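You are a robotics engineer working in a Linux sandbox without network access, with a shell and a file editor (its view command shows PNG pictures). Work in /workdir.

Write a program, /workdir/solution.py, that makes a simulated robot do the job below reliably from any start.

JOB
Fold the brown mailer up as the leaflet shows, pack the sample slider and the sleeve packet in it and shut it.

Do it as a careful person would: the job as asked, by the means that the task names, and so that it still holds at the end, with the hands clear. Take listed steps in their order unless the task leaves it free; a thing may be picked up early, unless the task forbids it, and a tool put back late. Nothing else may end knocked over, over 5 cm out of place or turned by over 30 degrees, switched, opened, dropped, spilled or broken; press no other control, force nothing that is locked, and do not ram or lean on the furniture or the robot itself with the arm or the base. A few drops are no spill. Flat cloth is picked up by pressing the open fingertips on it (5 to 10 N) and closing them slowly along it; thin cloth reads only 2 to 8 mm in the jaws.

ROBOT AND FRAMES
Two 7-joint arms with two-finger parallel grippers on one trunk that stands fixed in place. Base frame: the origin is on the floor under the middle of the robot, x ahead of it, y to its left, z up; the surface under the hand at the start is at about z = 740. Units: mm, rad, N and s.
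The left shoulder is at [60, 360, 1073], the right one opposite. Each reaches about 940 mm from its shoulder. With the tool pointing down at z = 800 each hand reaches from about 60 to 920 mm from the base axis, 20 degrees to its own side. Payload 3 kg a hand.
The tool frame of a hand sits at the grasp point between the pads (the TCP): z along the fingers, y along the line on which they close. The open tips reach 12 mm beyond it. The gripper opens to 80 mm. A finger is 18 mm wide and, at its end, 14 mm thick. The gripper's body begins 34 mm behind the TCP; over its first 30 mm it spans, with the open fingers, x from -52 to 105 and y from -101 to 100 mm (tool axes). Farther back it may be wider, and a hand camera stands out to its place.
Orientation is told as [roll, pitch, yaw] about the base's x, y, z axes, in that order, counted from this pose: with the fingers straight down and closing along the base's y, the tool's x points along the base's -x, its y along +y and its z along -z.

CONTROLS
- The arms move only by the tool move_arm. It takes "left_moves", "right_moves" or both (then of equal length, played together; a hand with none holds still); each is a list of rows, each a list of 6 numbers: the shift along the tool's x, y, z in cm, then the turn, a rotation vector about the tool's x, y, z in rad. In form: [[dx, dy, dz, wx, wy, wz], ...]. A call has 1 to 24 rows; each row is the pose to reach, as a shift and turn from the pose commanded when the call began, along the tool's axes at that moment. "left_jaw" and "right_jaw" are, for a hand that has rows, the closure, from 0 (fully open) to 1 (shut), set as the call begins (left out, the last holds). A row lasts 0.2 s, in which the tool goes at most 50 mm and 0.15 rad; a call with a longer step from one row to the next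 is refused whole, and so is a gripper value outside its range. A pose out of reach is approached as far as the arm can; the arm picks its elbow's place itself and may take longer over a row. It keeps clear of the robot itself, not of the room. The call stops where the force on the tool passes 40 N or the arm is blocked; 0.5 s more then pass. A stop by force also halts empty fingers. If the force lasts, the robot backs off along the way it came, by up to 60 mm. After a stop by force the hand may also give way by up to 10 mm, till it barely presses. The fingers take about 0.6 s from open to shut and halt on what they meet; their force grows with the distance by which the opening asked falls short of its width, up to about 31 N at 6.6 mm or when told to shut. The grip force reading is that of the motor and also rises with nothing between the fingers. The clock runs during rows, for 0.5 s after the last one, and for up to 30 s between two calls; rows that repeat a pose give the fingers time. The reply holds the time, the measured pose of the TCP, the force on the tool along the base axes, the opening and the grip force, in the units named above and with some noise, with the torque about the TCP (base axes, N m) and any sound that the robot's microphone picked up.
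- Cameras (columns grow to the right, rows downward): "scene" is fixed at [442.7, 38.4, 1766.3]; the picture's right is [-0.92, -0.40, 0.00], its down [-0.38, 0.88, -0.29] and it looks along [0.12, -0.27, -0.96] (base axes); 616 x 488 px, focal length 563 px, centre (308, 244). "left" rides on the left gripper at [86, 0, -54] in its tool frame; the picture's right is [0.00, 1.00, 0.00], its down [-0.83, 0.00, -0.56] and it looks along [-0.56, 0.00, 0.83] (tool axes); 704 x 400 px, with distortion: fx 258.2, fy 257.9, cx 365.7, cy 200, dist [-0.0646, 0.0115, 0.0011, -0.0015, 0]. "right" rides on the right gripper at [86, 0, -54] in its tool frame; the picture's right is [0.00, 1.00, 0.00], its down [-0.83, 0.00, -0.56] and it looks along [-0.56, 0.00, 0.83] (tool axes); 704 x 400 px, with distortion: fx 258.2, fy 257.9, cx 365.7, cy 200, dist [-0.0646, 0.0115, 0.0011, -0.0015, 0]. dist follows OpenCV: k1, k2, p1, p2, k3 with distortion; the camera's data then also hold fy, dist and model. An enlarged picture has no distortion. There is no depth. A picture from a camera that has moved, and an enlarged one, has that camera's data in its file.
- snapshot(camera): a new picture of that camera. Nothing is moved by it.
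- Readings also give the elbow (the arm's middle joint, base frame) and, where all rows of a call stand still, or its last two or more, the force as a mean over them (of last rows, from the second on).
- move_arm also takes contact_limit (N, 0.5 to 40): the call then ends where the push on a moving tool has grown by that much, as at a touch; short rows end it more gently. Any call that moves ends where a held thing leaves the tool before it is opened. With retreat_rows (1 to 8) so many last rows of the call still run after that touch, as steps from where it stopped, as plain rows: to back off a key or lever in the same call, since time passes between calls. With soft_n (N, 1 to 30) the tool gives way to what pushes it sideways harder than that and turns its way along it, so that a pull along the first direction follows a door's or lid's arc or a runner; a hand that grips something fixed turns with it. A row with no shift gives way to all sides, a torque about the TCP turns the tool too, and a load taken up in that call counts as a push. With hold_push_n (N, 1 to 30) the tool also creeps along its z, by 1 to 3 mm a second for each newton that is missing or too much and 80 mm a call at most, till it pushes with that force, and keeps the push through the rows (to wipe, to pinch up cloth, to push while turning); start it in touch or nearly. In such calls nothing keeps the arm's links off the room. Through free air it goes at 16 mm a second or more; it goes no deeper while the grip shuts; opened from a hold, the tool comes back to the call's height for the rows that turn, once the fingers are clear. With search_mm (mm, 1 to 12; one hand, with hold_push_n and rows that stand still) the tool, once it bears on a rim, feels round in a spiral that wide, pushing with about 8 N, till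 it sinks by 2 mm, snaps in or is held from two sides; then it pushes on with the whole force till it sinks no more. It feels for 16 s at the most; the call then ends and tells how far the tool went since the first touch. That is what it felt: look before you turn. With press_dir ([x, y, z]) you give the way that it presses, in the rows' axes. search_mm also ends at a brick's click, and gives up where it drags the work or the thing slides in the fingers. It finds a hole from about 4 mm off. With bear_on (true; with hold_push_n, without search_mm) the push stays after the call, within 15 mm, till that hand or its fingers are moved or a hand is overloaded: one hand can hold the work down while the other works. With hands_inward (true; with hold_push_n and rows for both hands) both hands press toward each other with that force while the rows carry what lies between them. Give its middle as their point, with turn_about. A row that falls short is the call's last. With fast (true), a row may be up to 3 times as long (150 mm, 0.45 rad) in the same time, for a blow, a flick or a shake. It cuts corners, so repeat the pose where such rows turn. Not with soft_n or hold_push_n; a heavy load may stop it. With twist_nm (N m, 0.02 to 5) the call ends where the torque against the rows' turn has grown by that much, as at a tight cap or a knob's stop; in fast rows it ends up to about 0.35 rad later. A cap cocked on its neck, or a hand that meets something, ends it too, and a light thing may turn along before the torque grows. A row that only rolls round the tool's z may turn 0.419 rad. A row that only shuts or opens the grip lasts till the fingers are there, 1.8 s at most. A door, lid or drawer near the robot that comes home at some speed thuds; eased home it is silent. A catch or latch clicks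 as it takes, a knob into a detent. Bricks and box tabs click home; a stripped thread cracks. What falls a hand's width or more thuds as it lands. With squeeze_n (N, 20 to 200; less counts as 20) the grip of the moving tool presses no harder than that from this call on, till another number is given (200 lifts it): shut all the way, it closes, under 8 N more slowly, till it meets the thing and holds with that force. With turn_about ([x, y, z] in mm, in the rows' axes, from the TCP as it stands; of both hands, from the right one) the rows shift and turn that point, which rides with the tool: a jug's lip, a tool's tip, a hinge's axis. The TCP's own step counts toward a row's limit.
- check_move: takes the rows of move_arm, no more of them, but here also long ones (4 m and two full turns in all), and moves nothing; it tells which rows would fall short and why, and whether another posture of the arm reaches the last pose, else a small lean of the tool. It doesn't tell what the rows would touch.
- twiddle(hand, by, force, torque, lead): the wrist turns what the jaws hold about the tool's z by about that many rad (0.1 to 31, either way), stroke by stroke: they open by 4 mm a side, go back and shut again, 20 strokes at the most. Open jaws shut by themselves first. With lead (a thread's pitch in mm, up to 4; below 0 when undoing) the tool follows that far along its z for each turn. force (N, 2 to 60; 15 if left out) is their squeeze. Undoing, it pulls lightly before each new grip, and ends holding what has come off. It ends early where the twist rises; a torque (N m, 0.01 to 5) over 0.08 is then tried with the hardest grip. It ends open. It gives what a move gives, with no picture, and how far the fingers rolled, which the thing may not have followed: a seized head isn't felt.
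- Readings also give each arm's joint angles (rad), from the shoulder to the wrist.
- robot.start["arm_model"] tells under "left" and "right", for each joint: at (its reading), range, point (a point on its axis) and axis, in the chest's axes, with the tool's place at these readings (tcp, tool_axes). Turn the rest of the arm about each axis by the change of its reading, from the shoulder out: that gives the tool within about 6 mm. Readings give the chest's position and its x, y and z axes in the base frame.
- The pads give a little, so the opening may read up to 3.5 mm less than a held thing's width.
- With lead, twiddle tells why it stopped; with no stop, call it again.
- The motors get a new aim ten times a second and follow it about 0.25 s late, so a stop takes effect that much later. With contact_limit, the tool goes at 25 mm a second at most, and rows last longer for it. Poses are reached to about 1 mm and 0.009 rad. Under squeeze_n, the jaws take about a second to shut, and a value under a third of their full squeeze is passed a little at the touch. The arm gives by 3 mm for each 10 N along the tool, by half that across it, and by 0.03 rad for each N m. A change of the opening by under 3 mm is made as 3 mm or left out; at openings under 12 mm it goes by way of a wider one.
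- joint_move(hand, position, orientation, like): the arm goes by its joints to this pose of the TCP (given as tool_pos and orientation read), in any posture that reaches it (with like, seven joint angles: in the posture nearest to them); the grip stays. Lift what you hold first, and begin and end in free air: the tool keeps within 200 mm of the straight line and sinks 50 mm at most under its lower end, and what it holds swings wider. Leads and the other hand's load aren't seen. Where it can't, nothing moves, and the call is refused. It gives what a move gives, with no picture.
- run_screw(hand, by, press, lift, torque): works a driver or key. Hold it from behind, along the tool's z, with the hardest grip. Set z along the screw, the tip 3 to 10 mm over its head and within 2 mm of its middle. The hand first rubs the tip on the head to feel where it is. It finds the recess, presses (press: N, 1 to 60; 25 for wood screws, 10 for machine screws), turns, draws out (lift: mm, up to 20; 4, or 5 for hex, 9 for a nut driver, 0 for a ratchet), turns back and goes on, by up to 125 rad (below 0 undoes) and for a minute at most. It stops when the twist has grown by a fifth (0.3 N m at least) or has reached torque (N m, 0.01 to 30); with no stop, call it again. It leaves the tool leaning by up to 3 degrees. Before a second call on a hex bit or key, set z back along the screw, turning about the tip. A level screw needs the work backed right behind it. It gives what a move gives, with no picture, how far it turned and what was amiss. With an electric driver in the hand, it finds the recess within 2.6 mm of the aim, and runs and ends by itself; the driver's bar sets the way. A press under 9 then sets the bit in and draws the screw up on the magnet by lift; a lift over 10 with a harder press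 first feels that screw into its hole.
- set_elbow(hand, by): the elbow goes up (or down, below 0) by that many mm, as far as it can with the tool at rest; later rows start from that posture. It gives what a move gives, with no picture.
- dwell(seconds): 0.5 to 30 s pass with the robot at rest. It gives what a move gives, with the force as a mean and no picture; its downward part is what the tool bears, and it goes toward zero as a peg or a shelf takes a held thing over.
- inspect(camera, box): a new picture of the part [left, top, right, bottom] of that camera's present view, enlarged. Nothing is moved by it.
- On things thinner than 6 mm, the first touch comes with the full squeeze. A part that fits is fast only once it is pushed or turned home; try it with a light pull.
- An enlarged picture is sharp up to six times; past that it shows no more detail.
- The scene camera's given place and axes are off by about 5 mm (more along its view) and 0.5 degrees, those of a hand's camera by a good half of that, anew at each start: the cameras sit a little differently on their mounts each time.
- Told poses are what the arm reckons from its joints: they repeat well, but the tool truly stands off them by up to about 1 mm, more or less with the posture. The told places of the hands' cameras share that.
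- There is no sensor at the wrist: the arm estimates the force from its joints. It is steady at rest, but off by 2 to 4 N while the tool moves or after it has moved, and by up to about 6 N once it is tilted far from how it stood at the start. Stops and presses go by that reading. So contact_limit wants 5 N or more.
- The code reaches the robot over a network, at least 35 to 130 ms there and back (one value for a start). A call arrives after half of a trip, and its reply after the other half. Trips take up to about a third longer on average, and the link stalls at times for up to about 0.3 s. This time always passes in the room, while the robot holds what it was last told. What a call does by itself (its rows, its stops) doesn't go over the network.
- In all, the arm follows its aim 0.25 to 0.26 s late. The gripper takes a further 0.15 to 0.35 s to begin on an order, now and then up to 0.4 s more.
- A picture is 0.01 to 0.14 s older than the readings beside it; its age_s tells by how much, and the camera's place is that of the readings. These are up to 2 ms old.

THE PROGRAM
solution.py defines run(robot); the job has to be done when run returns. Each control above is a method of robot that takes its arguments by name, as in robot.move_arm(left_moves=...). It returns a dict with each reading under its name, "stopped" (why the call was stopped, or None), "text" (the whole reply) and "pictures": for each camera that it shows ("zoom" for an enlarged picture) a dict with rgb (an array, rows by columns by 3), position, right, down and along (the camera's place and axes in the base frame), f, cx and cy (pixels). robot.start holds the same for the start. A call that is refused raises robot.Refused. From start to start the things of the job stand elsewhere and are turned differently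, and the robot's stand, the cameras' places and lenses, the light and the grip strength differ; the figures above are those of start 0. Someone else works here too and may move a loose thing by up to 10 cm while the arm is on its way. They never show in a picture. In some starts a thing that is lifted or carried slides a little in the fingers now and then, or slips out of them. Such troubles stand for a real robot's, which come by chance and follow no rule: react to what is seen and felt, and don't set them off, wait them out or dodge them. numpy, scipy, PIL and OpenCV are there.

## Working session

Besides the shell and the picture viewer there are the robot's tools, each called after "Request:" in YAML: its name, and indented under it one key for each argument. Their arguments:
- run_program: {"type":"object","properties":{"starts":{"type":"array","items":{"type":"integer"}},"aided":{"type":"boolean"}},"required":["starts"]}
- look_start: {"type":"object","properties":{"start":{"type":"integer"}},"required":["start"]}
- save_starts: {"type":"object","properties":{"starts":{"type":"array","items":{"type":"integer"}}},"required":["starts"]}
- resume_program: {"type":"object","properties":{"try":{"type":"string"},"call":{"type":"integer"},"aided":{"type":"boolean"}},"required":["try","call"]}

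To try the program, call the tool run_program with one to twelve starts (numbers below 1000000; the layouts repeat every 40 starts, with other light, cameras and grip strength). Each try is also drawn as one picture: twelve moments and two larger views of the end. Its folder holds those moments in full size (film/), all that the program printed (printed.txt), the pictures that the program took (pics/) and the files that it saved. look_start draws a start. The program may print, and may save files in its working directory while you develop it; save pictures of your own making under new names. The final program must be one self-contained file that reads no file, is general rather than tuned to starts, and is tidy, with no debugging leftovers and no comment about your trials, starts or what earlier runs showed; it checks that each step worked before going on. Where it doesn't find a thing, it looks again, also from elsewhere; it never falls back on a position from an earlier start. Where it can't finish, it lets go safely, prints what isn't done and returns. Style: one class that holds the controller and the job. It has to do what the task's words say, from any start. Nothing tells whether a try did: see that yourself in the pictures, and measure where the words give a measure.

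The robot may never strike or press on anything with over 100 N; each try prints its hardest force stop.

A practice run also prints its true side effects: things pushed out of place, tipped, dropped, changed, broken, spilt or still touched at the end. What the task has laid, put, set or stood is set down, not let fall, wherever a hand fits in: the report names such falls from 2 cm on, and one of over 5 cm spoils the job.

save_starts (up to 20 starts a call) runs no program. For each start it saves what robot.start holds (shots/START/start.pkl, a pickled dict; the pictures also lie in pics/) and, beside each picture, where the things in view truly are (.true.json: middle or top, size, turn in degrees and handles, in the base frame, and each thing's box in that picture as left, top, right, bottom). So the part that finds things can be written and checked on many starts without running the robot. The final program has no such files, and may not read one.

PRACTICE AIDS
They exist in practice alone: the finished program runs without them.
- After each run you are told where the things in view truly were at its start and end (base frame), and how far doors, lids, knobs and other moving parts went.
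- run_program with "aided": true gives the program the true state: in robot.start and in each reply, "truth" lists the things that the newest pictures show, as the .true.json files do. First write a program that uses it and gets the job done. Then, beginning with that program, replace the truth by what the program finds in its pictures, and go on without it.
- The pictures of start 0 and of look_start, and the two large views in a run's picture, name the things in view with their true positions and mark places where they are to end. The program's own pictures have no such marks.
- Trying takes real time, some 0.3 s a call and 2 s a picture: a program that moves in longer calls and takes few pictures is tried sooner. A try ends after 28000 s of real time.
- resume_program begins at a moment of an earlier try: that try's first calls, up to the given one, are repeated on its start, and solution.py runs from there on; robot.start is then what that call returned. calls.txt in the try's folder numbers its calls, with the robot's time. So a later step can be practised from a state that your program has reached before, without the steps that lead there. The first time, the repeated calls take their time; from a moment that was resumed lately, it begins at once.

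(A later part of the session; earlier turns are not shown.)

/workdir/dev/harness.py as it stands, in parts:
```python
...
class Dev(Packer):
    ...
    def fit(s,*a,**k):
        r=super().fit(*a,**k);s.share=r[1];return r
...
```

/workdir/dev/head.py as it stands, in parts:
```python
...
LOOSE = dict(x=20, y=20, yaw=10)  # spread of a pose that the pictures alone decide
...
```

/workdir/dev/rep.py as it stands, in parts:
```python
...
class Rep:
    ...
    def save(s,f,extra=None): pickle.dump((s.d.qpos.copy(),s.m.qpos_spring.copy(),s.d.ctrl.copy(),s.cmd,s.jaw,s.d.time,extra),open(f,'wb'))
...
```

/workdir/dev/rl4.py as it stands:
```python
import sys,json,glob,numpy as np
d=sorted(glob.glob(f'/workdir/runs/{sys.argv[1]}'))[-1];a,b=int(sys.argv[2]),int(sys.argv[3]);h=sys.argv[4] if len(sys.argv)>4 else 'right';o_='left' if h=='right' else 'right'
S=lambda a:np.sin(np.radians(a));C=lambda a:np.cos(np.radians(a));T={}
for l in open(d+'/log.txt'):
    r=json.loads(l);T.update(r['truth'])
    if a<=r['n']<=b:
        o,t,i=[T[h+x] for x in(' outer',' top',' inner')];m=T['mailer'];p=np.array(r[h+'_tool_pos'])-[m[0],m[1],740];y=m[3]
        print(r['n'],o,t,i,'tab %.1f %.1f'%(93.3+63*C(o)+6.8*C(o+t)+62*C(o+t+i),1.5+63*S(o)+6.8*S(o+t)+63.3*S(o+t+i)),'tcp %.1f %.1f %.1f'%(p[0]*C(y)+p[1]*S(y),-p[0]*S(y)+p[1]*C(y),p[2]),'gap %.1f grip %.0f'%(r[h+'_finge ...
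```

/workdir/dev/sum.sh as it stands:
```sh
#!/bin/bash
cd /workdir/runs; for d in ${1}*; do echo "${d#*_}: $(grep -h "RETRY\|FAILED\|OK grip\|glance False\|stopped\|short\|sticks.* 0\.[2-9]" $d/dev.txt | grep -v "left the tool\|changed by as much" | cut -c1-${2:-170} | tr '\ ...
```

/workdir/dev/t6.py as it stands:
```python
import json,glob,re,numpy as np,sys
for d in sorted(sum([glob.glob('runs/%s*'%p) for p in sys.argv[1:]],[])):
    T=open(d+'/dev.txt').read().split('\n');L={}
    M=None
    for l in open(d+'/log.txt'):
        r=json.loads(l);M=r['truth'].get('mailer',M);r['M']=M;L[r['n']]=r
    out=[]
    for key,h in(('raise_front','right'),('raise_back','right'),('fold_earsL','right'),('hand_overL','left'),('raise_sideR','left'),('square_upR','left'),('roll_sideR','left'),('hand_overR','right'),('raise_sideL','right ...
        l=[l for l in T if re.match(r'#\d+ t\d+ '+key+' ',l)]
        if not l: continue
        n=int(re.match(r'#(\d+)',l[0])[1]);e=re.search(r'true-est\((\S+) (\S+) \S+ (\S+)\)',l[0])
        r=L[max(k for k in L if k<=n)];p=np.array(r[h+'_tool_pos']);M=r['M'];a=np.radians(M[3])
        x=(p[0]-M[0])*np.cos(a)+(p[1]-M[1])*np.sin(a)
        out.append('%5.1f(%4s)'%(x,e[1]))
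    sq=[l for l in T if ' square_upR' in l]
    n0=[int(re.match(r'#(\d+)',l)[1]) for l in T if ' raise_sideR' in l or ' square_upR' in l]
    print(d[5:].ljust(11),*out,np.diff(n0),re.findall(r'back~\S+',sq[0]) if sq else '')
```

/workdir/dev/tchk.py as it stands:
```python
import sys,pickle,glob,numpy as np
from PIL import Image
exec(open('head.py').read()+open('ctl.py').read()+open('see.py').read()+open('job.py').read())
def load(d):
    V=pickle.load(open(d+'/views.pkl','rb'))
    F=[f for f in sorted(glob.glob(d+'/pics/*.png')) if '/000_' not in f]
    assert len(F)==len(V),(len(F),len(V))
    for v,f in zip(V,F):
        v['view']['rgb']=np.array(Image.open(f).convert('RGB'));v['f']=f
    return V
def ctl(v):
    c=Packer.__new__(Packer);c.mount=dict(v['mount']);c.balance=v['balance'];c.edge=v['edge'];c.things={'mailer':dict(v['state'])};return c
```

Request:
run_program:
  starts: [22,19,28,30,31,33,34,35,37,3]
  aided: true

```text
start 22: the program ran to its end; ended at 830 s after 416 calls; force stops 0; side effects: none; picture: runs/075_start22/film.png
truly, at the start (base frame, mm): brown mailer middle [472.0, -113.0, 741.0], turned -117.0 degrees; sample slider middle [589.0, 154.0, 749.0], turned 118.0 degrees; brown mailer inside top [476.0, -115.0, 743.0], turned -117.0 degrees; sleeve packet middle [526.0, -429.0, 749.0], turned 9.0 degrees; brown mailer left inner wall middle [560.0, 60.0, 741.0], turned to 0.0 degrees (shut 90.0, open 0.0); brown mailer left wall top middle [545.0, 30.0, 741.0], turned to 0.0 degrees (shut 90.0, open 0.0); brown mailer left outer wall middle [529.0, -1.0, 741.0], turned to -0.0 degrees (shut 90.0, open 0.0); brown mailer right lid wing middle [576.0, -284.0, 741.0], turned to 0.0 degrees (shut 90.0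, open 0.0); brown mailer left back ear middle [599.0, -50.0, 741.0], turned to 0.0 degrees (shut 90.0, open 0.0); leaflet middle [893.0, -42.0, 873.0], turned -83.0 degrees; brown mailer right back ear middle [496.0, -252.0, 741.0], turned to 0.0 degrees (shut 90.0, open 0.0); brown mailer left lid wing middle [671.0, -96.0, 741.0], turned to 0.0 degrees (shut 90.0, open 0.0); brown mailer left front ear middle [449.0, 27.0, 741.0], turned to -0.0 degrees (shut 90.0, open 0.0); brown mailer right wall top middle [400.0, -255.0, 741.0], turned to 0.0 degrees (shut 90.0, open 0.0); brown mailer right inner wall middle [384.0, -286.0, 741.0], turned to 0.0 degrees (shut 90.0, open 0.0); brown mailer right outer wall middle [416.0, -224.0, 741.0], turned to -0.0 degrees (shut 90.0, open 0.0)
truly, at the end (base frame, mm): brown mailer right wall top middle [402.0, 3.0, 805.0], turned to 83.0 degrees (shut 90.0, open 0.0); brown mailer lid middle [492.0, 2.0, 803.0], turned to 90.7 degrees (shut 90.0, open 0.0); brown mailer front wall middle [492.0, 57.0, 773.0], turned to 89.4 degrees (shut 90.0, open 0.0); brown mailer tuck flap middle [492.0, 54.0, 773.0], turned to 88.9 degrees (shut 90.0, open 0.0); brown mailer back wall middle [492.0, -51.0, 773.0], turned to 91.0 degrees (shut 90.0, open 0.0); brown mailer right lid wing middle [410.0, 2.0, 780.0], turned to 89.8 degrees (shut 90.0, open 0.0); brown mailer right outer wall middle [399.0, 3.0, 773.0], turned to 89.6 degrees (shut 90.0, open 0.0); brown mailer left wall top middle [583.0, 2.0, 805.0], turned to 88.0 degrees (shut 90.0, open 0.0); brown mailer left inner wall middle [579.0, 2.0, 774.0], turned to 91.3 degrees (shut 90.0, open 0.0); brown mailer left outer wall middle [586.0, 2.0, 773.0], turned to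 89.6 degrees (shut 90.0, open 0.0)
truly, parts that move: brown mailer left inner wall turns from 90 (shut) to 0 (open) degrees: 0 at the start, 0 to 107.7 on the way, 91.3 at the end; brown mailer left wall top turns from 90 (shut) to 0 (open) degrees: 0 at the start, 0 to 99.4 on the way, 88 at the end; brown mailer left outer wall turns from 90 (shut) to 0 (open) degrees: -0 at the start, -0 to 90.4 on the way, 89.6 at the end; brown mailer right lid wing turns from 90 (shut) to 0 (open) degrees: 0 at the start, -1.3 to 157.4 on the way, 89.8 at the end; brown mailer left back ear turns from 90 (shut) to 0 (open) degrees: 0 at the start, 0 to 160 on the way, 89.5 at the end; brown mailer right back ear turns from 90 (shut) to 0 (open) degrees: 0 at the start, -0.4 to 160.1 on the way, 89.5 at the end; brown mailer left lid wing turns from 90 (shut) to 0 (open) degrees: 0 at the start, -0.3 to 159.1 on the way, 91.1 at the end; brown mailer left front ear turns from 90 (shut) to 0 (open) degrees: -0 at the start, -0 to 158 on the way, 89.5 at the end
OK

start 19: the program ran to its end; ended at 793 s after 401 calls; force stops 0; side effects: none; picture: runs/075_start19/film.png
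truly, at the start (base frame, mm): brown mailer middle [501.0, -9.0, 741.0], turned -67.0 degrees; sample slider middle [704.0, 226.0, 749.0], turned -17.0 degrees; brown mailer inside top [505.0, -7.0, 743.0], turned -67.0 degrees; sleeve packet middle [563.0, -329.0, 749.0], turned -31.0 degrees; brown mailer right inner wall middle [578.0, -187.0, 741.0], turned to 0.0 degrees (shut 90.0, open 0.0); brown mailer right front ear middle [469.0, -147.0, 741.0], turned to -0.0 degrees (shut 90.0, open 0.0); brown mailer right wall top middle [565.0, -155.0, 741.0], turned to 0.0 degrees (shut 90.0, open 0.0); brown mailer left lid wing middle [615.0, 155.0, 741.0], turned to 0.0 degrees (shut 90.0, open 0.0); brown mailer right outer wall middle [551.0, -123.0, 741.0], turned to -0.0 degrees (shut 90.0, open 0.0); brown mailer left back ear middle [533.0, 129.0, 741.0], turned to 0.0 degrees (shut 90.0, open 0.0); brown mailer left inner wall middle [424.0, 169.0, 741.0], turned to 0.0 degrees (shut 90.0, open 0.0); brown mailer left wall top middle [437.0, 138.0, 741.0], turned to 0.0 degrees (shut 90.0, open 0.0); brown mailer right back ear middle [623.0, -80.0, 741.0], turned to 0.0 degrees (shut 90.0, open 0.0); brown mailer left outer wall middle [451.0, 106.0, 741.0], turned to -0.0 degrees (shut 90.0, open 0.0); brown mailer lid middle [656.0, 59.0, 741.0], turned to -0.0 degrees (shut 90.0, open 0.0); brown mailer front wall middle [423.0, -43.0, 741.0], turned to 0.0 degrees (shut 90.0, open 0.0)
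truly, at the end (base frame, mm): brown mailer right wall top middle [401.0, 3.0, 805.0], turned to 84.5 degrees (shut 90.0, open 0.0); brown mailer lid middle [491.0, 2.0, 803.0], turned to 91.3 degrees (shut 90.0, open 0.0); brown mailer front wall middle [491.0, 57.0, 773.0], turned to 89.5 degrees (shut 90.0, open 0.0); brown mailer tuck flap middle [491.0, 54.0, 773.0], turned to 88.3 degrees (shut 90.0, open 0.0); brown mailer back wall middle [492.0, -50.0, 773.0], turned to 90.8 degrees (shut 90.0, open 0.0); brown mailer right lid wing middle [409.0, 1.0, 779.0], turned to 90.0 degrees (shut 90.0, open 0.0); brown mailer right inner wall middle [405.0, 3.0, 774.0], turned to 94.9 degrees (shut 90.0, open 0.0); brown mailer right outer wall middle [398.0, 3.0, 773.0], turned to 89.6 degrees (shut 90.0, open 0.0); brown mailer left wall top middle [582.0, 3.0, 805.0], turned to 88.3 degrees (shut 90.0, open 0.0); brown mailer left inner wall middle [578.0, 3.0, 774.0], turned to 91.1 degrees (shut 90.0, open 0.0); brown mailer left outer wall middle [585.0, 3.0, 773.0], turned to 89.6 degrees (shut 90.0, open 0.0)
truly, parts that move: brown mailer right inner wall turns from 90 (shut) to 0 (open) degrees: 0 at the start, 0 to 110.7 on the way, 94.9 at the end; brown mailer right front ear turns from 90 (shut) to 0 (open) degrees: -0 at the start, -0 to 155.3 on the way, 89.5 at the end; brown mailer right wall top turns from 90 (shut) to 0 (open) degrees: 0 at the start, 0 to 86.3 on the way, 84.5 at the end; brown mailer left lid wing turns from 90 (shut) to 0 (open) degrees: 0 at the start, 0 to 158.7 on the way, 90.9 at the end; brown mailer right outer wall turns from 90 (shut) to 0 (open) degrees: -0 at the start, -2.2 to 90.3 on the way, 89.6 at the end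; brown mailer left back ear turns from 90 (shut) to 0 (open) degrees: 0 at the start, -0.1 to 159.5 on the way, 89.5 at the end; brown mailer left inner wall turns from 90 (shut) to 0 (open) degrees: 0 at the start, 0 to 108.9 on the way, 91.1 at the end; brown mailer left wall top turns from 90 (shut) to 0 (open) degrees: 0 at the start, 0 to 99.4 on the way, 88.3 at the end
OK

start 28: the program ran to its end; ended at 836 s after 439 calls; force stops 1, the hardest at 40 N; side effects: none; picture: runs/075_start28/film.png
truly, at the start (base frame, mm): brown mailer middle [520.0, -102.0, 741.0], turned -78.0 degrees; sample slider middle [462.0, 168.0, 749.0], turned 64.0 degrees; brown mailer inside top [524.0, -102.0, 743.0], turned -78.0 degrees; sleeve packet middle [481.0, -377.0, 749.0], turned -139.0 degrees; brown mailer right inner wall middle [559.0, -292.0, 741.0], turned to 0.0 degrees (shut 90.0, open 0.0); brown mailer right wall top middle [552.0, -259.0, 741.0], turned to 0.0 degrees (shut 90.0, open 0.0); brown mailer right front ear middle [460.0, -231.0, 741.0], turned to -0.0 degrees (shut 90.0, open 0.0); brown mailer right outer wall middle [545.0, -225.0, 741.0], turned to -0.0 degrees (shut 90.0, open 0.0); brown mailer right back ear middle [625.0, -197.0, 741.0], turned to 0.0 degrees (shut 90.0, open 0.0); brown mailer left front ear middle [414.0, -8.0, 741.0], turned to -0.0 degrees (shut 90.0, open 0.0); brown mailer left wall top middle [487.0, 54.0, 741.0], turned to 0.0 degrees (shut 90.0, open 0.0); brown mailer left inner wall middle [480.0, 88.0, 741.0], turned to 0.0 degrees (shut 90.0, open 0.0); brown mailer left outer wall middle [494.0, 20.0, 741.0], turned to -0.0 degrees (shut 90.0, open 0.0); brown mailer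 front wall middle [436.0, -120.0, 741.0], turned to 0.0 degrees (shut 90.0, open 0.0); brown mailer right lid wing middle [707.0, -171.0, 741.0], turned to 0.0 degrees (shut 90.0, open 0.0); brown mailer left back ear middle [579.0, 26.0, 741.0], turned to 0.0 degrees (shut 90.0, open 0.0)
truly, at the end (base frame, mm): brown mailer right wall top middle [402.0, 2.0, 805.0], turned to 88.3 degrees (shut 90.0, open 0.0); brown mailer lid middle [492.0, 2.0, 804.0], turned to 90.1 degrees (shut 90.0, open 0.0); brown mailer tuck flap middle [492.0, 54.0, 775.0], turned to 89.6 degrees (shut 90.0, open 0.0); brown mailer front wall middle [492.0, 57.0, 773.0], turned to 89.4 degrees (shut 90.0, open 0.0); brown mailer back wall middle [493.0, -51.0, 773.0], turned to 91.0 degrees (shut 90.0, open 0.0); brown mailer right lid wing middle [410.0, 1.0, 780.0], turned to 89.0 degrees (shut 90.0, open 0.0); brown mailer right outer wall middle [399.0, 2.0, 773.0], turned to 89.6 degrees (shut 90.0, open 0.0); brown mailer left wall top middle [583.0, 3.0, 805.0], turned to 89.1 degrees (shut 90.0, open 0.0); brown mailer left inner wall middle [579.0, 3.0, 774.0], turned to 90.2 degrees (shut 90.0, open 0.0); brown mailer left outer wall middle [586.0, 3.0, 773.0], turned to 89.6 degrees (shut 90.0, open 0.0)
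truly, parts that move: brown mailer right inner wall turns from 90 (shut) to 0 (open) degrees: 0 at the start, 0 to 109.5 on the way, 91 at the end; brown mailer right wall top turns from 90 (shut) to 0 (open) degrees: 0 at the start, 0 to 98.9 on the way, 88.3 at the end; brown mailer right front ear turns from 90 (shut) to 0 (open) degrees: -0 at the start, -0 to 154.2 on the way, 89.5 at the end; brown mailer right outer wall turns from 90 (shut) to 0 (open) degrees: -0 at the start, -2.4 to 90.4 on the way, 89.6 at the end; brown mailer right back ear turns from 90 (shut) to 0 (open) degrees: 0 at the start, -0.2 to 159.2 on the way, 89.5 at the end; brown mailer left front ear turns from 90 (shut) to 0 (open) degrees: -0 at the start, -0 to 159.3 on the way, 89.5 at the end; brown mailer left wall top turns from 90 (shut) to 0 (open) degrees: 0 at the start, 0 to 98.5 on the way, 89.1 at the end; brown mailer left inner wall turns from 90 (shut) to 0 (open) degrees: 0 at the start, 0 to 107.5 on the way, 90.2 at the end
OK

start 30: the program ran to its end; ended at 840 s after 441 calls; force stops 0; side effects: none; picture: runs/075_start30/film.png
truly, at the start (base frame, mm): brown mailer middle [625.0, -62.0, 741.0], turned -146.0 degrees; sample slider middle [696.0, 232.0, 749.0], turned 172.0 degrees; brown mailer inside top [627.0, -66.0, 743.0], turned -146.0 degrees; sleeve packet middle [465.0, -323.0, 749.0], turned 146.0 degrees; brown mailer left front ear middle [672.0, 71.0, 741.0], turned to -0.0 degrees (shut 90.0, open 0.0); brown mailer right inner wall middle [464.0, -171.0, 741.0], turned to 0.0 degrees (shut 90.0, open 0.0); brown mailer left wall top middle [758.0, 27.0, 741.0], turned to 0.0 degrees (shut 90.0, open 0.0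); brown mailer left outer wall middle [729.0, 8.0, 741.0], turned to -0.0 degrees (shut 90.0, open 0.0); brown mailer left inner wall middle [786.0, 46.0, 741.0], turned to 0.0 degrees (shut 90.0, open 0.0); brown mailer right wall top middle [493.0, -152.0, 741.0], turned to 0.0 degrees (shut 90.0, open 0.0); brown mailer front wall middle [578.0, 8.0, 741.0], turned to 0.0 degrees (shut 90.0, open 0.0); brown mailer right back ear middle [578.0, -196.0, 741.0], turned to 0.0 degrees (shut 90.0, open 0.0); brown mailer right outer wall middle [522.0, -132.0, 741.0], turned to -0.0 degrees (shut 90.0, open 0.0); leaflet middle [943.0, 35.0, 873.0], turned -83.0 degrees; brown mailer right lid wing middle [633.0, -262.0, 741.0], turned to 0.0 degrees (shut 90.0, open 0.0); brown mailer right front ear middle [484.0, -56.0, 741.0], turned to -0.0 degrees (shut 90.0, open 0.0)
truly, at the end (base frame, mm): brown mailer right wall top middle [399.0, 3.0, 805.0], turned to 79.4 degrees (shut 90.0, open 0.0); brown mailer lid middle [489.0, 3.0, 803.0], turned to 90.9 degrees (shut 90.0, open 0.0); brown mailer front wall middle [489.0, 58.0, 773.0], turned to 89.6 degrees (shut 90.0, open 0.0); brown mailer tuck flap middle [489.0, 55.0, 773.0], turned to 88.7 degrees (shut 90.0, open 0.0); brown mailer back wall middle [489.0, -50.0, 773.0], turned to 90.8 degrees (shut 90.0, open 0.0); brown mailer right lid wing middle [408.0, 2.0, 780.0], turned to 90.8 degrees (shut 90.0, open 0.0); brown mailer right outer wall middle [396.0, 3.0, 773.0], turned to 89.7 degrees (shut 90.0, open 0.0); brown mailer left wall top middle [580.0, 4.0, 805.0], turned to 88.0 degrees (shut 90.0, open 0.0); brown mailer left inner wall middle [576.0, 4.0, 774.0], turned to 91.3 degrees (shut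 90.0, open 0.0); brown mailer left outer wall middle [583.0, 4.0, 773.0], turned to 89.6 degrees (shut 90.0, open 0.0)
truly, parts that move: brown mailer left front ear turns from 90 (shut) to 0 (open) degrees: -0 at the start, -0.3 to 158.7 on the way, 89.5 at the end; brown mailer right inner wall turns from 90 (shut) to 0 (open) degrees: 0 at the start, 0 to 111.9 on the way, 99.9 at the end; brown mailer left wall top turns from 90 (shut) to 0 (open) degrees: 0 at the start, 0 to 99.3 on the way, 88 at the end; brown mailer left outer wall turns from 90 (shut) to 0 (open) degrees: -0 at the start, -0 to 90.4 on the way, 89.6 at the end; brown mailer left inner wall turns from 90 (shut) to 0 (open) degrees: 0 at the start, 0 to 106.3 on the way, 91.3 at the end; brown mailer right wall top turns from 90 (shut) to 0 (open) degrees: 0 at the start, 0 to 81.4 on the way, 79.4 at the end; brown mailer front wall turns from 90 (shut) to 0 (open) degrees: 0 at the start, -4.2 to 98.1 on the way, 89.6 at the end; brown mailer right back ear turns from 90 (shut) to 0 (open) degrees: 0 at the start, -0.4 to 161.3 on the way, 89.5 at the end
OK

start 31: the program ran to its end; ended at 868 s after 473 calls; force stops 0; side effects: none; picture: runs/075_start31/film.png
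truly, at the start (base frame, mm): brown mailer middle [534.0, -55.0, 741.0], turned 52.0 degrees; sample slider middle [502.0, 412.0, 749.0], turned -6.0 degrees; brown mailer inside top [531.0, -52.0, 743.0], turned 52.0 degrees; sleeve packet middle [712.0, -256.0, 749.0], turned -139.0 degrees; brown mailer right inner wall middle [654.0, 97.0, 741.0], turned to 0.0 degrees (shut 90.0, open 0.0); brown mailer left front ear middle [529.0, -196.0, 741.0], turned to -0.0 degrees (shut 90.0, open 0.0); brown mailer right lid wing middle [466.0, 133.0, 741.0], turned to 0.0 degrees (shut 90.0, open 0.0); brown mailer right back ear middle [539.0, 87.0, 741.0], turned to 0.0 degrees (shut 90.0, open 0.0); brown mailer right wall top middle [633.0, 71.0, 741.0], turned to 0.0 degrees (shut 90.0, open 0.0); brown mailer left wall top middle [434.0, -180.0, 741.0], turned to 0.0 degrees (shut 90.0, open 0.0); brown mailer left inner wall middle [413.0, -207.0, 741.0], turned to 0.0 degrees (shut 90.0, open 0.0); brown mailer left outer wall middle [456.0, -152.0, 741.0], turned to -0.0 degrees (shut 90.0, open 0.0); brown mailer front wall middle [600.0, -108.0, 741.0], turned to 0.0 degrees (shut 90.0, open 0.0); brown mailer right outer wall middle [611.0, 43.0, 741.0], turned to -0.0 degrees (shut 90.0, open 0.0); brown mailer left back ear middle [397.0, -91.0, 741.0], turned to 0.0 degrees (shut 90.0, open 0.0); notebook middle [920.0, 480.0, 746.0], turned -82.0 degrees
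truly, at the end (base frame, mm): brown mailer middle [489.0, 6.0, 741.0], turned 180.0 degrees; brown mailer right wall top middle [398.0, 6.0, 805.0], turned to 87.9 degrees (shut 90.0, open 0.0); brown mailer lid middle [489.0, 5.0, 802.0], turned to 91.2 degrees (shut 90.0, open 0.0); brown mailer front wall middle [489.0, 60.0, 773.0], turned to 89.4 degrees (shut 90.0, open 0.0); brown mailer tuck flap middle [489.0, 57.0, 772.0], turned to 88.4 degrees (shut 90.0, open 0.0); brown mailer back wall middle [488.0, -48.0, 773.0], turned to 91.0 degrees (shut 90.0, open 0.0); brown mailer right lid wing middle [407.0, 5.0, 779.0], turned to 91.2 degrees (shut 90.0, open 0.0); brown mailer right outer wall middle [395.0, 6.0, 773.0], turned to 89.6 degrees (shut 90.0, open 0.0); brown mailer left wall top middle [579.0, 5.0, 805.0], turned to 89.2 degrees (shut 90.0, open 0.0); brown mailer left inner wall middle [575.0, 5.0, 774.0], turned to 90.1 degrees (shut 90.0, open 0.0); brown mailer left outer wall middle [582.0, 5.0, 773.0], turned to 89.6 degrees (shut 90.0, open 0.0)
truly, parts that move: brown mailer right inner wall turns from 90 (shut) to 0 (open) degrees: 0 at the start, 0 to 110.2 on the way, 91.5 at the end; brown mailer left front ear turns from 90 (shut) to 0 (open) degrees: -0 at the start, -0 to 158.2 on the way, 89.5 at the end; brown mailer right lid wing turns from 90 (shut) to 0 (open) degrees: 0 at the start, -1.3 to 159.9 on the way, 91.2 at the end; brown mailer right back ear turns from 90 (shut) to 0 (open) degrees: 0 at the start, -0.2 to 161.5 on the way, 89.5 at the end; brown mailer right wall top turns from 90 (shut) to 0 (open) degrees: 0 at the start, 0 to 99.1 on the way, 87.9 at the end; brown mailer left wall top turns from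 90 (shut) to 0 (open) degrees: 0 at the start, 0 to 98.6 on the way, 89.2 at the end; brown mailer left inner wall turns from 90 (shut) to 0 (open) degrees: 0 at the start, 0 to 109.3 on the way, 90.1 at the end; brown mailer left outer wall turns from 90 (shut) to 0 (open) degrees: -0 at the start, -0.1 to 90.4 on the way, 89.6 at the end
Trying again: the packet slipped out of the fingers.
Trying again: the packet slipped out of the fingers.
OK

start 33: the program ran to its end; ended at 810 s after 419 calls; force stops 0; side effects: none; picture: runs/075_start33/film.png
truly, at the start (base frame, mm): brown mailer middle [580.0, -64.0, 741.0], turned -65.0 degrees; sample slider middle [539.0, 181.0, 749.0], turned -41.0 degrees; brown mailer inside top [583.0, -62.0, 743.0], turned -65.0 degrees; sleeve packet middle [627.0, -508.0, 749.0], turned 118.0 degrees; brown mailer right front ear middle [551.0, -202.0, 741.0], turned to -0.0 degrees (shut 90.0, open 0.0); brown mailer right inner wall middle [661.0, -240.0, 741.0], turned to 0.0 degrees (shut 90.0, open 0.0); brown mailer right wall top middle [647.0, -209.0, 741.0], turned to 0.0 degrees (shut 90.0, open 0.0); brown mailer right outer wall middle [632.0, -177.0, 741.0], turned to -0.0 degrees (shut 90.0, open 0.0); brown mailer left front ear middle [456.0, 4.0, 741.0], turned to -0.0 degrees (shut 90.0, open 0.0); brown mailer left inner wall middle [498.0, 112.0, 741.0], turned to 0.0 degrees (shut 90.0, open 0.0); brown mailer left wall top middle [513.0, 81.0, 741.0], turned to 0.0 degrees (shut 90.0, open 0.0); brown mailer left outer wall middle [527.0, 50.0, 741.0], turned to -0.0 degrees (shut 90.0, open 0.0); brown mailer front wall middle [502.0, -100.0, 741.0], turned to 0.0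 degrees (shut 90.0, open 0.0); brown mailer right back ear middle [704.0, -132.0, 741.0], turned to 0.0 degrees (shut 90.0, open 0.0); brown mailer left back ear middle [608.0, 75.0, 741.0], turned to 0.0 degrees (shut 90.0, open 0.0); brown mailer back wall middle [657.0, -28.0, 741.0], turned to -0.0 degrees (shut 90.0, open 0.0)
truly, at the end (base frame, mm): brown mailer right wall top middle [403.0, 2.0, 805.0], turned to 87.4 degrees (shut 90.0, open 0.0); brown mailer lid middle [493.0, 2.0, 803.0], turned to 90.8 degrees (shut 90.0, open 0.0); brown mailer front wall middle [493.0, 57.0, 773.0], turned to 89.4 degrees (shut 90.0, open 0.0); brown mailer tuck flap middle [493.0, 54.0, 773.0], turned to 88.8 degrees (shut 90.0, open 0.0); brown mailer back wall middle [493.0, -51.0, 773.0], turned to 90.9 degrees (shut 90.0, open 0.0); brown mailer right lid wing middle [411.0, 1.0, 780.0], turned to 90.4 degrees (shut 90.0, open 0.0); brown mailer right outer wall middle [399.0, 2.0, 773.0], turned to 89.6 degrees (shut 90.0, open 0.0); brown mailer left wall top middle [583.0, 3.0, 805.0], turned to 87.6 degrees (shut 90.0, open 0.0); brown mailer left inner wall middle [579.0, 3.0, 774.0], turned to 91.8 degrees (shut 90.0, open 0.0); brown mailer left outer wall middle [586.0, 3.0, 773.0], turned to 89.6 degrees (shut 90.0, open 0.0)
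truly, parts that move: brown mailer right front ear turns from 90 (shut) to 0 (open) degrees: -0 at the start, -0 to 156.4 on the way, 89.5 at the end; brown mailer right inner wall turns from 90 (shut) to 0 (open) degrees: 0 at the start, 0 to 111.4 on the way, 92 at the end; brown mailer right wall top turns from 90 (shut) to 0 (open) degrees: 0 at the start, 0 to 98.8 on the way, 87.4 at the end; brown mailer right outer wall turns from 90 (shut) to 0 (open) degrees: -0 at the start, -2.6 to 90.3 on the way, 89.6 at the end; brown mailer left front ear turns from 90 (shut) to 0 (open) degrees: -0 at the start, -0 to 159.1 on the way, 89.5 at the end; brown mailer left inner wall turns from 90 (shut) to 0 (open) degrees: 0 at the start, 0 to 108.9 on the way, 91.8 at the end; brown mailer left wall top turns from 90 (shut) to 0 (open) degrees: 0 at the start, 0 to 99.2 on the way, 87.6 at the end; brown mailer left outer wall turns from 90 (shut) to 0 (open) degrees: -0 at the start, -0 to 90.4 on the way, 89.6 at the end
OK

start 34: the program ran to its end; ended at 844 s after 425 calls; force stops 0; side effects: none; picture: runs/075_start34/film.png
truly, at the start (base frame, mm): brown mailer middle [567.0, -36.0, 741.0], turned -87.0 degrees; sample slider middle [520.0, 292.0, 749.0], turned -168.0 degrees; brown mailer inside top [571.0, -36.0, 743.0], turned -87.0 degrees; sleeve packet middle [500.0, -381.0, 749.0], turned 179.0 degrees; brown mailer left inner wall middle [556.0, 158.0, 741.0], turned to 0.0 degrees (shut 90.0, open 0.0); brown mailer left wall top middle [558.0, 124.0, 741.0], turned to 0.0 degrees (shut 90.0, open 0.0); brown mailer left back ear middle [644.0, 82.0, 741.0], turned to 0.0 degrees (shut 90.0, open 0.0); brown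 mailer left outer wall middle [560.0, 89.0, 741.0], turned to -0.0 degrees (shut 90.0, open 0.0); brown mailer left lid wing middle [730.0, 79.0, 741.0], turned to 0.0 degrees (shut 90.0, open 0.0); brown mailer left front ear middle [476.0, 73.0, 741.0], turned to -0.0 degrees (shut 90.0, open 0.0); brown mailer right inner wall middle [578.0, -230.0, 741.0], turned to 0.0 degrees (shut 90.0, open 0.0); brown mailer right front ear middle [489.0, -154.0, 741.0], turned to -0.0 degrees (shut 90.0, open 0.0); brown mailer right wall top middle [576.0, -196.0, 741.0], turned to 0.0 degrees (shut 90.0, open 0.0); brown mailer right outer wall middle [574.0, -161.0, 741.0], turned to -0.0 degrees (shut 90.0, open 0.0); brown mailer back wall middle [652.0, -31.0, 741.0], turned to -0.0 degrees (shut 90.0, open 0.0); leaflet middle [936.0, 92.0, 873.0], turned -79.0 degrees
truly, at the end (base frame, mm): brown mailer right wall top middle [400.0, 1.0, 805.0], turned to 80.6 degrees (shut 90.0, open 0.0); brown mailer lid middle [490.0, 1.0, 803.0], turned to 90.9 degrees (shut 90.0, open 0.0); brown mailer front wall middle [489.0, 56.0, 773.0], turned to 89.4 degrees (shut 90.0, open 0.0); brown mailer tuck flap middle [489.0, 53.0, 773.0], turned to 88.8 degrees (shut 90.0, open 0.0); brown mailer back wall middle [491.0, -52.0, 773.0], turned to 90.9 degrees (shut 90.0, open 0.0); brown mailer right lid wing middle [408.0, 0.0, 780.0], turned to 89.9 degrees (shut 90.0, open 0.0); brown mailer right inner wall middle [404.0, 1.0, 775.0], turned to 98.6 degrees (shut 90.0, open 0.0); brown mailer right outer wall middle [397.0, 1.0, 773.0], turned to 89.6 degrees (shut 90.0, open 0.0); brown mailer left wall top middle [580.0, 3.0, 805.0], turned to 87.8 degrees (shut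 90.0, open 0.0); brown mailer left inner wall middle [576.0, 3.0, 774.0], turned to 91.6 degrees (shut 90.0, open 0.0); brown mailer left outer wall middle [584.0, 3.0, 773.0], turned to 89.6 degrees (shut 90.0, open 0.0)
truly, parts that move: brown mailer left inner wall turns from 90 (shut) to 0 (open) degrees: 0 at the start, 0 to 110.1 on the way, 91.6 at the end; brown mailer left wall top turns from 90 (shut) to 0 (open) degrees: 0 at the start, 0 to 99.3 on the way, 87.8 at the end; brown mailer left back ear turns from 90 (shut) to 0 (open) degrees: 0 at the start, 0 to 160.2 on the way, 89.5 at the end; brown mailer left outer wall turns from 90 (shut) to 0 (open) degrees: -0 at the start, -0 to 90.4 on the way, 89.6 at the end; brown mailer left lid wing turns from 90 (shut) to 0 (open) degrees: 0 at the start, 0 to 159.4 on the way, 91 at the end; brown mailer left front ear turns from 90 (shut) to 0 (open) degrees: -0 at the start, -0 to 158 on the way, 89.5 at the end; brown mailer right inner wall turns from 90 (shut) to 0 (open) degrees: 0 at the start, 0 to 110.8 on the way, 98.6 at the end; brown mailer right front ear turns from 90 (shut) to 0 (open) degrees: -0 at the start, -0 to 156.7 on the way, 89.5 at the end
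OK

start 35: the program ran to its end; ended at 327 s after 172 calls; force stops 0; side effects: none; picture: runs/075_start35/film.png
truly, at the start (base frame, mm): brown mailer middle [487.0, -76.0, 741.0], turned -109.0 degrees; sample slider middle [660.0, 336.0, 749.0], turned 87.0 degrees; brown mailer inside top [491.0, -78.0, 743.0], turned -109.0 degrees; sleeve packet middle [604.0, -437.0, 749.0], turned 118.0 degrees; brown mailer left inner wall middle [550.0, 108.0, 741.0], turned to 0.0 degrees (shut 90.0, open 0.0); brown mailer left wall top middle [539.0, 75.0, 741.0], turned to 0.0 degrees (shut 90.0, open 0.0); brown mailer left outer wall middle [527.0, 42.0, 741.0], turned to -0.0 degrees (shut 90.0, open 0.0); brown mailer left back ear middle [603.0, 4.0, 741.0], turned to 0.0 degrees (shut 90.0, open 0.0); brown mailer left front ear middle [444.0, 59.0, 741.0], turned to -0.0 degrees (shut 90.0, open 0.0); brown mailer right back ear middle [530.0, -211.0, 741.0], turned to 0.0 degrees (shut 90.0, open 0.0); brown mailer right wall top middle [436.0, -228.0, 741.0], turned to 0.0 degrees (shut 90.0, open 0.0); brown mailer right outer wall middle [447.0, -195.0, 741.0], turned to -0.0 degrees (shut 90.0, open 0.0); brown mailer left lid wing middle [682.0, -31.0, 741.0], turned to 0.0 degrees (shut 90.0, open 0.0); brown mailer right lid wing middle [614.0, -230.0, 741.0], turned to 0.0 degrees (shut 90.0, open 0.0); brown mailer right inner wall middle [425.0, -260.0, 741.0], turned to 0.0 degrees (shut 90.0, open 0.0); brown mailer back wall middle [568.0, -104.0, 741.0], turned to -0.0 degrees (shut 90.0, open 0.0)
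truly, at the end (base frame, mm): brown mailer middle [487.0, -76.0, 741.0], turned -109.0 degrees; sample slider middle [660.0, 336.0, 749.0], turned 87.0 degrees; brown mailer inside top [491.0, -78.0, 743.0], turned -109.0 degrees; sleeve packet middle [604.0, -437.0, 749.0], turned 118.0 degrees; brown mailer right inner wall middle [425.0, -260.0, 741.0], turned to 0.0 degrees (shut 90.0, open 0.0); brown mailer right wall top middle [436.0, -228.0, 741.0], turned to 0.0 degrees (shut 90.0, open 0.0)
truly, parts that move: brown mailer left inner wall turns from 90 (shut) to 0 (open) degrees: 0 at the start, 0 to 0 on the way, 0 at the end; brown mailer left wall top turns from 90 (shut) to 0 (open) degrees: 0 at the start, 0 to 0 on the way, 0 at the end; brown mailer left outer wall turns from 90 (shut) to 0 (open) degrees: -0 at the start, -0 to -0 on the way, -0 at the end; brown mailer left back ear turns from 90 (shut) to 0 (open) degrees: 0 at the start, 0 to 0 on the way, 0 at the end; brown mailer left front ear turns from 90 (shut) to 0 (open) degrees: -0 at the start, -0 to -0 on the way, -0 at the end; brown mailer right back ear turns from 90 (shut) to 0 (open) degrees: 0 at the start, 0 to 0 on the way, 0 at the end; brown mailer right wall top turns from 90 (shut) to 0 (open) degrees: 0 at the start, 0 to 0 on the way, 0 at the end; brown mailer right outer wall turns from 90 (shut) to 0 (open) degrees: -0 at the start, -0 to -0 on the way, -0 at the end
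Trying again: the pictures of the blank do not agree.
Trying again: the pictures of the blank do not agree.
FAILED Setback('the pictures of the blank do not agree') at calibrate:581

start 37: the program ran to its end; ended at 789 s after 403 calls; force stops 0; side effects: none; picture: runs/075_start37/film.png
truly, at the start (base frame, mm): brown mailer middle [578.0, 25.0, 741.0], turned -78.0 degrees; sample slider middle [745.0, 424.0, 749.0], turned -116.0 degrees; brown mailer inside top [582.0, 26.0, 743.0], turned -78.0 degrees; sleeve packet middle [687.0, -331.0, 749.0], turned -147.0 degrees; brown mailer left inner wall middle [539.0, 216.0, 741.0], turned to 0.0 degrees (shut 90.0, open 0.0); brown mailer right inner wall middle [617.0, -165.0, 741.0], turned to 0.0 degrees (shut 90.0, open 0.0); brown mailer right wall top middle [610.0, -131.0, 741.0], turned to 0.0 degrees (shut 90.0, open 0.0); brown mailer left wall top middle [546.0, 182.0, 741.0], turned to 0.0 degrees (shut 90.0, open 0.0); brown mailer right outer wall middle [603.0, -97.0, 741.0], turned to -0.0 degrees (shut 90.0, open 0.0); brown mailer right back ear middle [683.0, -69.0, 741.0], turned to 0.0 degrees (shut 90.0, open 0.0); brown mailer left outer wall middle [553.0, 148.0, 741.0], turned to -0.0 degrees (shut 90.0, open 0.0); brown mailer right front ear middle [518.0, -103.0, 741.0], turned to -0.0 degrees (shut 90.0, open 0.0); brown mailer left back ear middle [638.0, 154.0, 741.0], turned to 0.0 degrees (shut 90.0, open 0.0); brown mailer left front ear middle [473.0, 120.0, 741.0], turned to -0.0 degrees (shut 90.0, open 0.0); brown mailer right lid wing middle [765.0, -44.0, 741.0], turned to 0.0 degrees (shut 90.0, open 0.0); brown mailer left lid wing middle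 [723.0, 162.0, 741.0], turned to 0.0 degrees (shut 90.0, open 0.0)
truly, at the end (base frame, mm): brown mailer right wall top middle [438.0, 2.0, 805.0], turned to 78.9 degrees (shut 90.0, open 0.0); brown mailer lid middle [528.0, 2.0, 802.0], turned to 91.5 degrees (shut 90.0, open 0.0); brown mailer front wall middle [528.0, 57.0, 773.0], turned to 89.4 degrees (shut 90.0, open 0.0); brown mailer tuck flap middle [528.0, 54.0, 772.0], turned to 88.1 degrees (shut 90.0, open 0.0); brown mailer back wall middle [529.0, -51.0, 773.0], turned to 91.0 degrees (shut 90.0, open 0.0); brown mailer right lid wing middle [446.0, 1.0, 779.0], turned to 90.2 degrees (shut 90.0, open 0.0); brown mailer right outer wall middle [435.0, 2.0, 773.0], turned to 89.7 degrees (shut 90.0, open 0.0); brown mailer left wall top middle [619.0, 3.0, 805.0], turned to 87.3 degrees (shut 90.0, open 0.0); brown mailer left inner wall middle [615.0, 3.0, 774.0], turned to 92.0 degrees (shut 90.0, open 0.0); brown mailer left outer wall middle [622.0, 3.0, 773.0], turned to 89.6 degrees (shut 90.0, open 0.0)
truly, parts that move: brown mailer left inner wall turns from 90 (shut) to 0 (open) degrees: 0 at the start, 0 to 109.7 on the way, 92 at the end; brown mailer right inner wall turns from 90 (shut) to 0 (open) degrees: 0 at the start, 0 to 110.9 on the way, 100.3 at the end; brown mailer right wall top turns from 90 (shut) to 0 (open) degrees: 0 at the start, 0 to 80.6 on the way, 78.9 at the end; brown mailer left wall top turns from 90 (shut) to 0 (open) degrees: 0 at the start, 0 to 99.3 on the way, 87.3 at the end; brown mailer right outer wall turns from 90 (shut) to 0 (open) degrees: -0 at the start, -2.6 to 90.3 on the way, 89.7 at the end; brown mailer right back ear turns from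 90 (shut) to 0 (open) degrees: 0 at the start, -0.4 to 159.4 on the way, 89.5 at the end; brown mailer left outer wall turns from 90 (shut) to 0 (open) degrees: -0 at the start, -0 to 90.4 on the way, 89.6 at the end; brown mailer right front ear turns from 90 (shut) to 0 (open) degrees: -0 at the start, -0 to 155.8 on the way, 89.5 at the end
OK

start 3: the program ran to its end; ended at 796 s after 419 calls; force stops 0; side effects: none; picture: runs/075_start3/film.png
truly, at the start (base frame, mm): brown mailer middle [489.0, -90.0, 741.0], turned -85.0 degrees; sample slider middle [486.0, 279.0, 749.0], turned 120.0 degrees; brown mailer inside top [493.0, -90.0, 743.0], turned -85.0 degrees; sleeve packet middle [628.0, -354.0, 749.0], turned -131.0 degrees; brown mailer right wall top middle [503.0, -249.0, 741.0], turned to 0.0 degrees (shut 90.0, open 0.0); brown mailer right outer wall middle [500.0, -215.0, 741.0], turned to -0.0 degrees (shut 90.0, open 0.0); brown mailer right inner wall middle [506.0, -283.0, 741.0], turned to 0.0 degrees (shut 90.0, open 0.0); brown mailer right front ear middle [415.0, -210.0, 741.0], turned to -0.0 degrees (shut 90.0, open 0.0); brown mailer left back ear middle [564.0, 30.0, 741.0], turned to 0.0 degrees (shut 90.0, open 0.0); brown mailer left lid wing middle [650.0, 29.0, 741.0], turned to 0.0 degrees (shut 90.0, open 0.0); brown mailer left inner wall middle [473.0, 103.0, 741.0], turned to 0.0 degrees (shut 90.0, open 0.0); brown mailer left wall top middle [476.0, 69.0, 741.0], turned to 0.0 degrees (shut 90.0, open 0.0); brown mailer right back ear middle [583.0, -196.0, 741.0], turned to 0.0 degrees (shut 90.0, open 0.0); brown mailer left outer wall middle [479.0, 35.0, 741.0], turned to -0.0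 degrees (shut 90.0, open 0.0); brown mailer front wall middle [404.0, -97.0, 741.0], turned to 0.0 degrees (shut 90.0, open 0.0); brown mailer back wall middle [575.0, -83.0, 741.0], turned to -0.0 degrees (shut 90.0, open 0.0)
truly, at the end (base frame, mm): brown mailer right wall top middle [400.0, 2.0, 805.0], turned to 88.4 degrees (shut 90.0, open 0.0); brown mailer lid middle [490.0, 1.0, 802.0], turned to 91.5 degrees (shut 90.0, open 0.0); brown mailer front wall middle [490.0, 56.0, 773.0], turned to 89.5 degrees (shut 90.0, open 0.0); brown mailer tuck flap middle [490.0, 53.0, 772.0], turned to 88.1 degrees (shut 90.0, open 0.0); brown mailer back wall middle [490.0, -52.0, 773.0], turned to 90.9 degrees (shut 90.0, open 0.0); brown mailer right lid wing middle [408.0, 0.0, 779.0], turned to 89.7 degrees (shut 90.0, open 0.0); brown mailer right outer wall middle [397.0, 2.0, 773.0], turned to 89.6 degrees (shut 90.0, open 0.0); brown mailer left wall top middle [580.0, 2.0, 805.0], turned to 88.3 degrees (shut 90.0, open 0.0); brown mailer left inner wall middle [577.0, 2.0, 774.0], turned to 91.0 degrees (shut 90.0, open 0.0); brown mailer left outer wall middle [584.0, 2.0, 773.0], turned to 89.6 degrees (shut 90.0, open 0.0)
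truly, parts that move: brown mailer right wall top turns from 90 (shut) to 0 (open) degrees: 0 at the start, 0 to 98.6 on the way, 88.4 at the end; brown mailer right outer wall turns from 90 (shut) to 0 (open) degrees: -0 at the start, -2.8 to 90.4 on the way, 89.6 at the end; brown mailer right inner wall turns from 90 (shut) to 0 (open) degrees: 0 at the start, 0 to 109 on the way, 90.9 at the end; brown mailer right front ear turns from 90 (shut) to 0 (open) degrees: -0 at the start, -0 to 153.5 on the way, 89.5 at the end; brown mailer left back ear turns from 90 (shut) to 0 (open) degrees: 0 at the start, -0.1 to 160.4 on the way, 89.5 at the end; brown mailer left lid wing turns from 90 (shut) to 0 (open) degrees: 0 at the start, 0 to 159 on the way, 89.4 at the end; brown mailer left inner wall turns from 90 (shut) to 0 (open) degrees: 0 at the start, 0 to 107.5 on the way, 91 at the end; brown mailer left wall top turns from 90 (shut) to 0 (open) degrees: 0 at the start, 0 to 99.3 on the way, 88.3 at the end
OK
```

```bash
cd /workdir; dev/sum.sh 075 150; python dev/t6.py 075 | cut -c1-80; for s in 37 34; do n=$(grep click runs/075_start$s/dev.txt | head -1 | cut -d' ' -f1 | tr -d '#'); python dev/rl4.py 075_start$s $((n-2)) $((n+5)); done; cd dev; cat > t8.py <<'P'
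from tchk import *
V=load('../runs/075_start35');ims=[]
for v in V[2:8]:
    ims.append(cv2.resize(v['view']['rgb'],None,fx=.7,fy=.7))
Image.fromarray(np.vstack([np.hstack(ims[:3]),np.hstack(ims[3:])])).save('/tmp/a.png')
c=ctl(V[2]);views=[v['view'] for v in V[2:8]];print(c.box,c.edge,c.balance)
state,sh=c.fit(views, "mailer", c.box, LOOSE, calibrate=True, reaches=(10, 6, 4, 3, 3));print(state,sh,c.mount)
print([c.fit([view], "mailer", state, dict(x=0.1), reaches=(3,))[1] for view in views])
P
python t8.py
```

```text
start19: #401 t792 OK grip 26.6 edge 390.0| clicks@#178 #233  lid=91 tuck=88 S[-35, 2, 11, -90] P[35, 1, 11, -90]
start22: #416 t830 OK grip 43.6 edge 343.0| clicks@#193 #248  back=91 lid=91 tuck=89 S[-35, 2, 11, -90] P[35, 3, 11, -90]
start28: #270 t510   ! stopped in row 2 (right hand): the force on the tool passed its limit at 40 N (the readings are from after the stop); the commanded pose|#439 t836 OK grip 41.7 edge 339.0| clicks@#215 #268  back=91 lid=90 tuck=90 S[-35, 3, 11, -90] P[35, 4, 11, -89]
start3: #419 t796 OK grip 34.1 edge 348.0| clicks@#193 #251  lid=92 tuck=88 S[-35, 2, 11, -89] P[35, 4, 11, -90]
start30: #14 t25   ! left hand out of reach, approached as far as the arm can: row 15 (row 15: the arm is stretched; short by 6.0 mm and 0.0 rad)|#441 t840 OK grip 44.6 edge 389.0| clicks@#210 #263  lid=91 tuck=89 S[-36, 3, 11, -89] P[34, 3, 11, -90]
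start31: #311 t567 RETRY Setback('the packet slipped out of the fingers') at pack:727 > carry:719 true-est(2.2 -0.0 z1 0.7) |#333 t598 RETRY Setback('the packet slipped out of the fingers') at pack:727 > carry:719 true-est(2.3 -0.2 z1 0.6) |#473 t868 OK grip 25.6 edge 340.0| clicks@#208 #263  lid=91 tuck=88 back=91 S[-34, 1, 11, -90] P[33, 0, 11, -90]
start33: #419 t810 OK grip 24.7 edge 387.0| clicks@#194 #250  lid=91 tuck=89 S[-34, 3, 11, -90] P[35, 2, 11, -90]
start34: #425 t844 OK grip 42.7 edge 393.0| clicks@#202 #257  lid=91 tuck=89 S[-35, 1, 11, -90] P[35, 1, 11, -90]
start35: #56 t105 RETRY Setback('the pictures of the blank do not agree') at calibrate:581 true-est(-1.3 -3.6 z1 0.3) |#114 t215 RETRY Setback('the pictures of the blank do not agree') at calibrate:581 true-est(-1.3 -3.4 z1 0.3) |#172 t327 FAILED Setback('the pictures of the blank do not agree') at calibrate:581 grip 0 true-est(-1.2 -3.6 z1 0.3) | clicks@ 
start37: #403 t789 OK grip 33.8 edge 442.0| clicks@#180 #234  back=91 lid=92 tuck=88 S[-35, 4, 11, -89] P[34, 2, 11, -90]
075_start19  69.3( 0.7)  69.9(-1.4)  69.6(-1.2) -75.0(-0.9) -75.1(-0.4) -74.9(-0
075_start22  68.6( 1.4)  69.0(-2.0)  68.9(-2.5) -73.1( 0.1) -73.5( 0.8) -73.1( 0
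075_start28  67.5( 2.3)  68.7( 0.8)  68.7( 0.6) -76.7(-1.0) -76.1(-1.2) -77.0(-0
075_start3   70.4(-0.5)  69.8(-2.8)  70.6(-3.8) -74.0(-1.3) -74.0(-1.3) -74.1(-1
075_start30  69.2( 1.2)  69.8(-1.6)  68.7(-0.4) -75.1( 1.1) -75.6( 1.4) -75.7( 1
075_start31  66.7( 3.8)  66.1( 1.9)  66.2( 1.6) -78.1( 2.0) -79.0( 2.3) -78.6( 2
075_start33  70.2(-0.2)  70.5(-0.3)  70.5(-0.0) -75.8(-1.4) -75.5(-1.9) -76.7(-1
075_start34  70.6(-0.3)  70.9(-1.5)  70.9(-2.3) -73.3(-1.2) -73.8(-0.5) -73.4(-1
075_start35 [] 
075_start37  69.2( 1.1)  69.8(-0.5)  70.0(-0.9) -74.9(-1.2) -74.8(-1.5) -74.8(-1
178 89.7 68.5 106.4 tab 81.5 4.0 tcp 90.2 0.2 35.4 gap 15.1 grip 1 [ 0  3 -1] [ 0 -2  1] f 90.8 b 85.2
179 90.0 69.1 110.9 tab 86.9 3.6 tcp 90.4 0.3 35.4 gap 9.3 grip 3 [ 0  2 -1] [0 0 2] f 90.7 b 85.0
180 89.8 80.4 99.8 tab 86.8 2.4 tcp 91.3 1.1 32.6 gap 9.6 grip 4 [-6 -2 19] [1 0 1] f 90.7 b 87.8
181 89.7 80.5 99.8 tab 86.9 2.4 tcp 91.0 0.2 34.7 gap 9.4 grip 4 [ 1  2 -2] [-1 -1  2] f 90.8 b 87.8
182 89.9 80.5 99.8 tab 86.9 2.3 tcp 90.4 0.8 32.6 gap 9.6 grip 4 [-5 -3 20] [ 1 -2  0] f 90.8 b 87.9
183 89.7 80.6 99.7 tab 86.9 2.3 tcp 90.9 0.8 34.3 gap 9.4 grip 4 [ 2  1 -2] [-1 -1  1] f 90.9 b 87.9
184 89.6 79.6 99.6 tab 85.8 2.5 tcp 90.9 0.8 35.8 gap 23.6 grip 0 [0 0 0] [ 0 -1  3] f 90.8 b 87.9
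185 89.6 79.6 99.6 tab 85.8 2.5 tcp 195.1 0.5 142.0 gap 23.6 grip 0 [0 2 0] [0 0 2] f 90.9 b 87.9
200 89.8 69.2 108.1 tab 84.0 3.7 tcp 90.5 1.1 35.4 gap 15.2 grip 1 [ 0  3 -1] [ 0 -1 13] f 91.2 b 87.5
201 90.0 69.3 110.7 tab 86.9 3.6 tcp 90.1 0.9 35.5 gap 9.3 grip 4 [0 5 0] [ 0 -2 13] f 91.2 b 87.5
202 89.7 80.6 99.7 tab 86.9 2.3 tcp 89.9 1.5 32.7 gap 9.6 grip 5 [-6 -1 21] [ 2 -1 11] f 91.2 b 87.6
203 89.7 80.7 99.6 tab 86.9 2.3 tcp 90.0 0.7 34.3 gap 9.6 grip 5 [0 4 1] [ 0 -1 14] f 91.2 b 87.8
204 89.7 81.8 98.5 tab 86.9 2.2 tcp 90.2 1.3 32.7 gap 9.6 grip 4 [-6 -1 21] [ 1 -1 13] f 91.2 b 88.0
205 89.7 82.2 98.1 tab 86.9 2.2 tcp 90.4 0.4 34.1 gap 9.6 grip 5 [-1  4  0] [-1 -1 13] f 91.2 b 88.0
206 89.6 81.3 98.0 tab 85.8 2.3 tcp 91.0 0.5 35.3 gap 23.6 grip 0 [-1  1  0] [ 1 -1 13] f 91.2 b 88.0
207 89.6 81.3 98.0 tab 85.8 2.3 tcp 195.4 1.9 142.4 gap 23.6 grip 0 [ 0  0 -1] [ 0 -2 14] f 91.2 b 88.0
{'x': np.float64(490.18582657969387), 'y': np.float64(-78.26571221356197), 'yaw': np.float64(-109.29732027795123)} 337.0 {1: array([0.94285715, 1.        , 1.0487804 ], dtype=float32), -1: array([0.9896907, 1.       , 1.0306122], dtype=float32)}
{'x': np.float64(489.33042898300073), 'y': np.float64(-76.55803689067747), 'yaw': np.float64(-109.24605920952341)} 0.8288652221814176 {1: array([ 0.0896522 , -0.58122196, -0.42588289, -0.03625531,  0.07387073,
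       -0.02829912]), -1: array([ 0.1690789 ,  1.96759196,  2.97183072, -0.15458532,  0.19636075,
        0.17813393])}
[np.float64(0.9959514170040485), np.float64(0.9936305732484076), np.float64(0.9952941176470588), np.float64(0.9979296066252588), np.float64(0.5341176470588235), np.float64(0.4696261682242991)]
```

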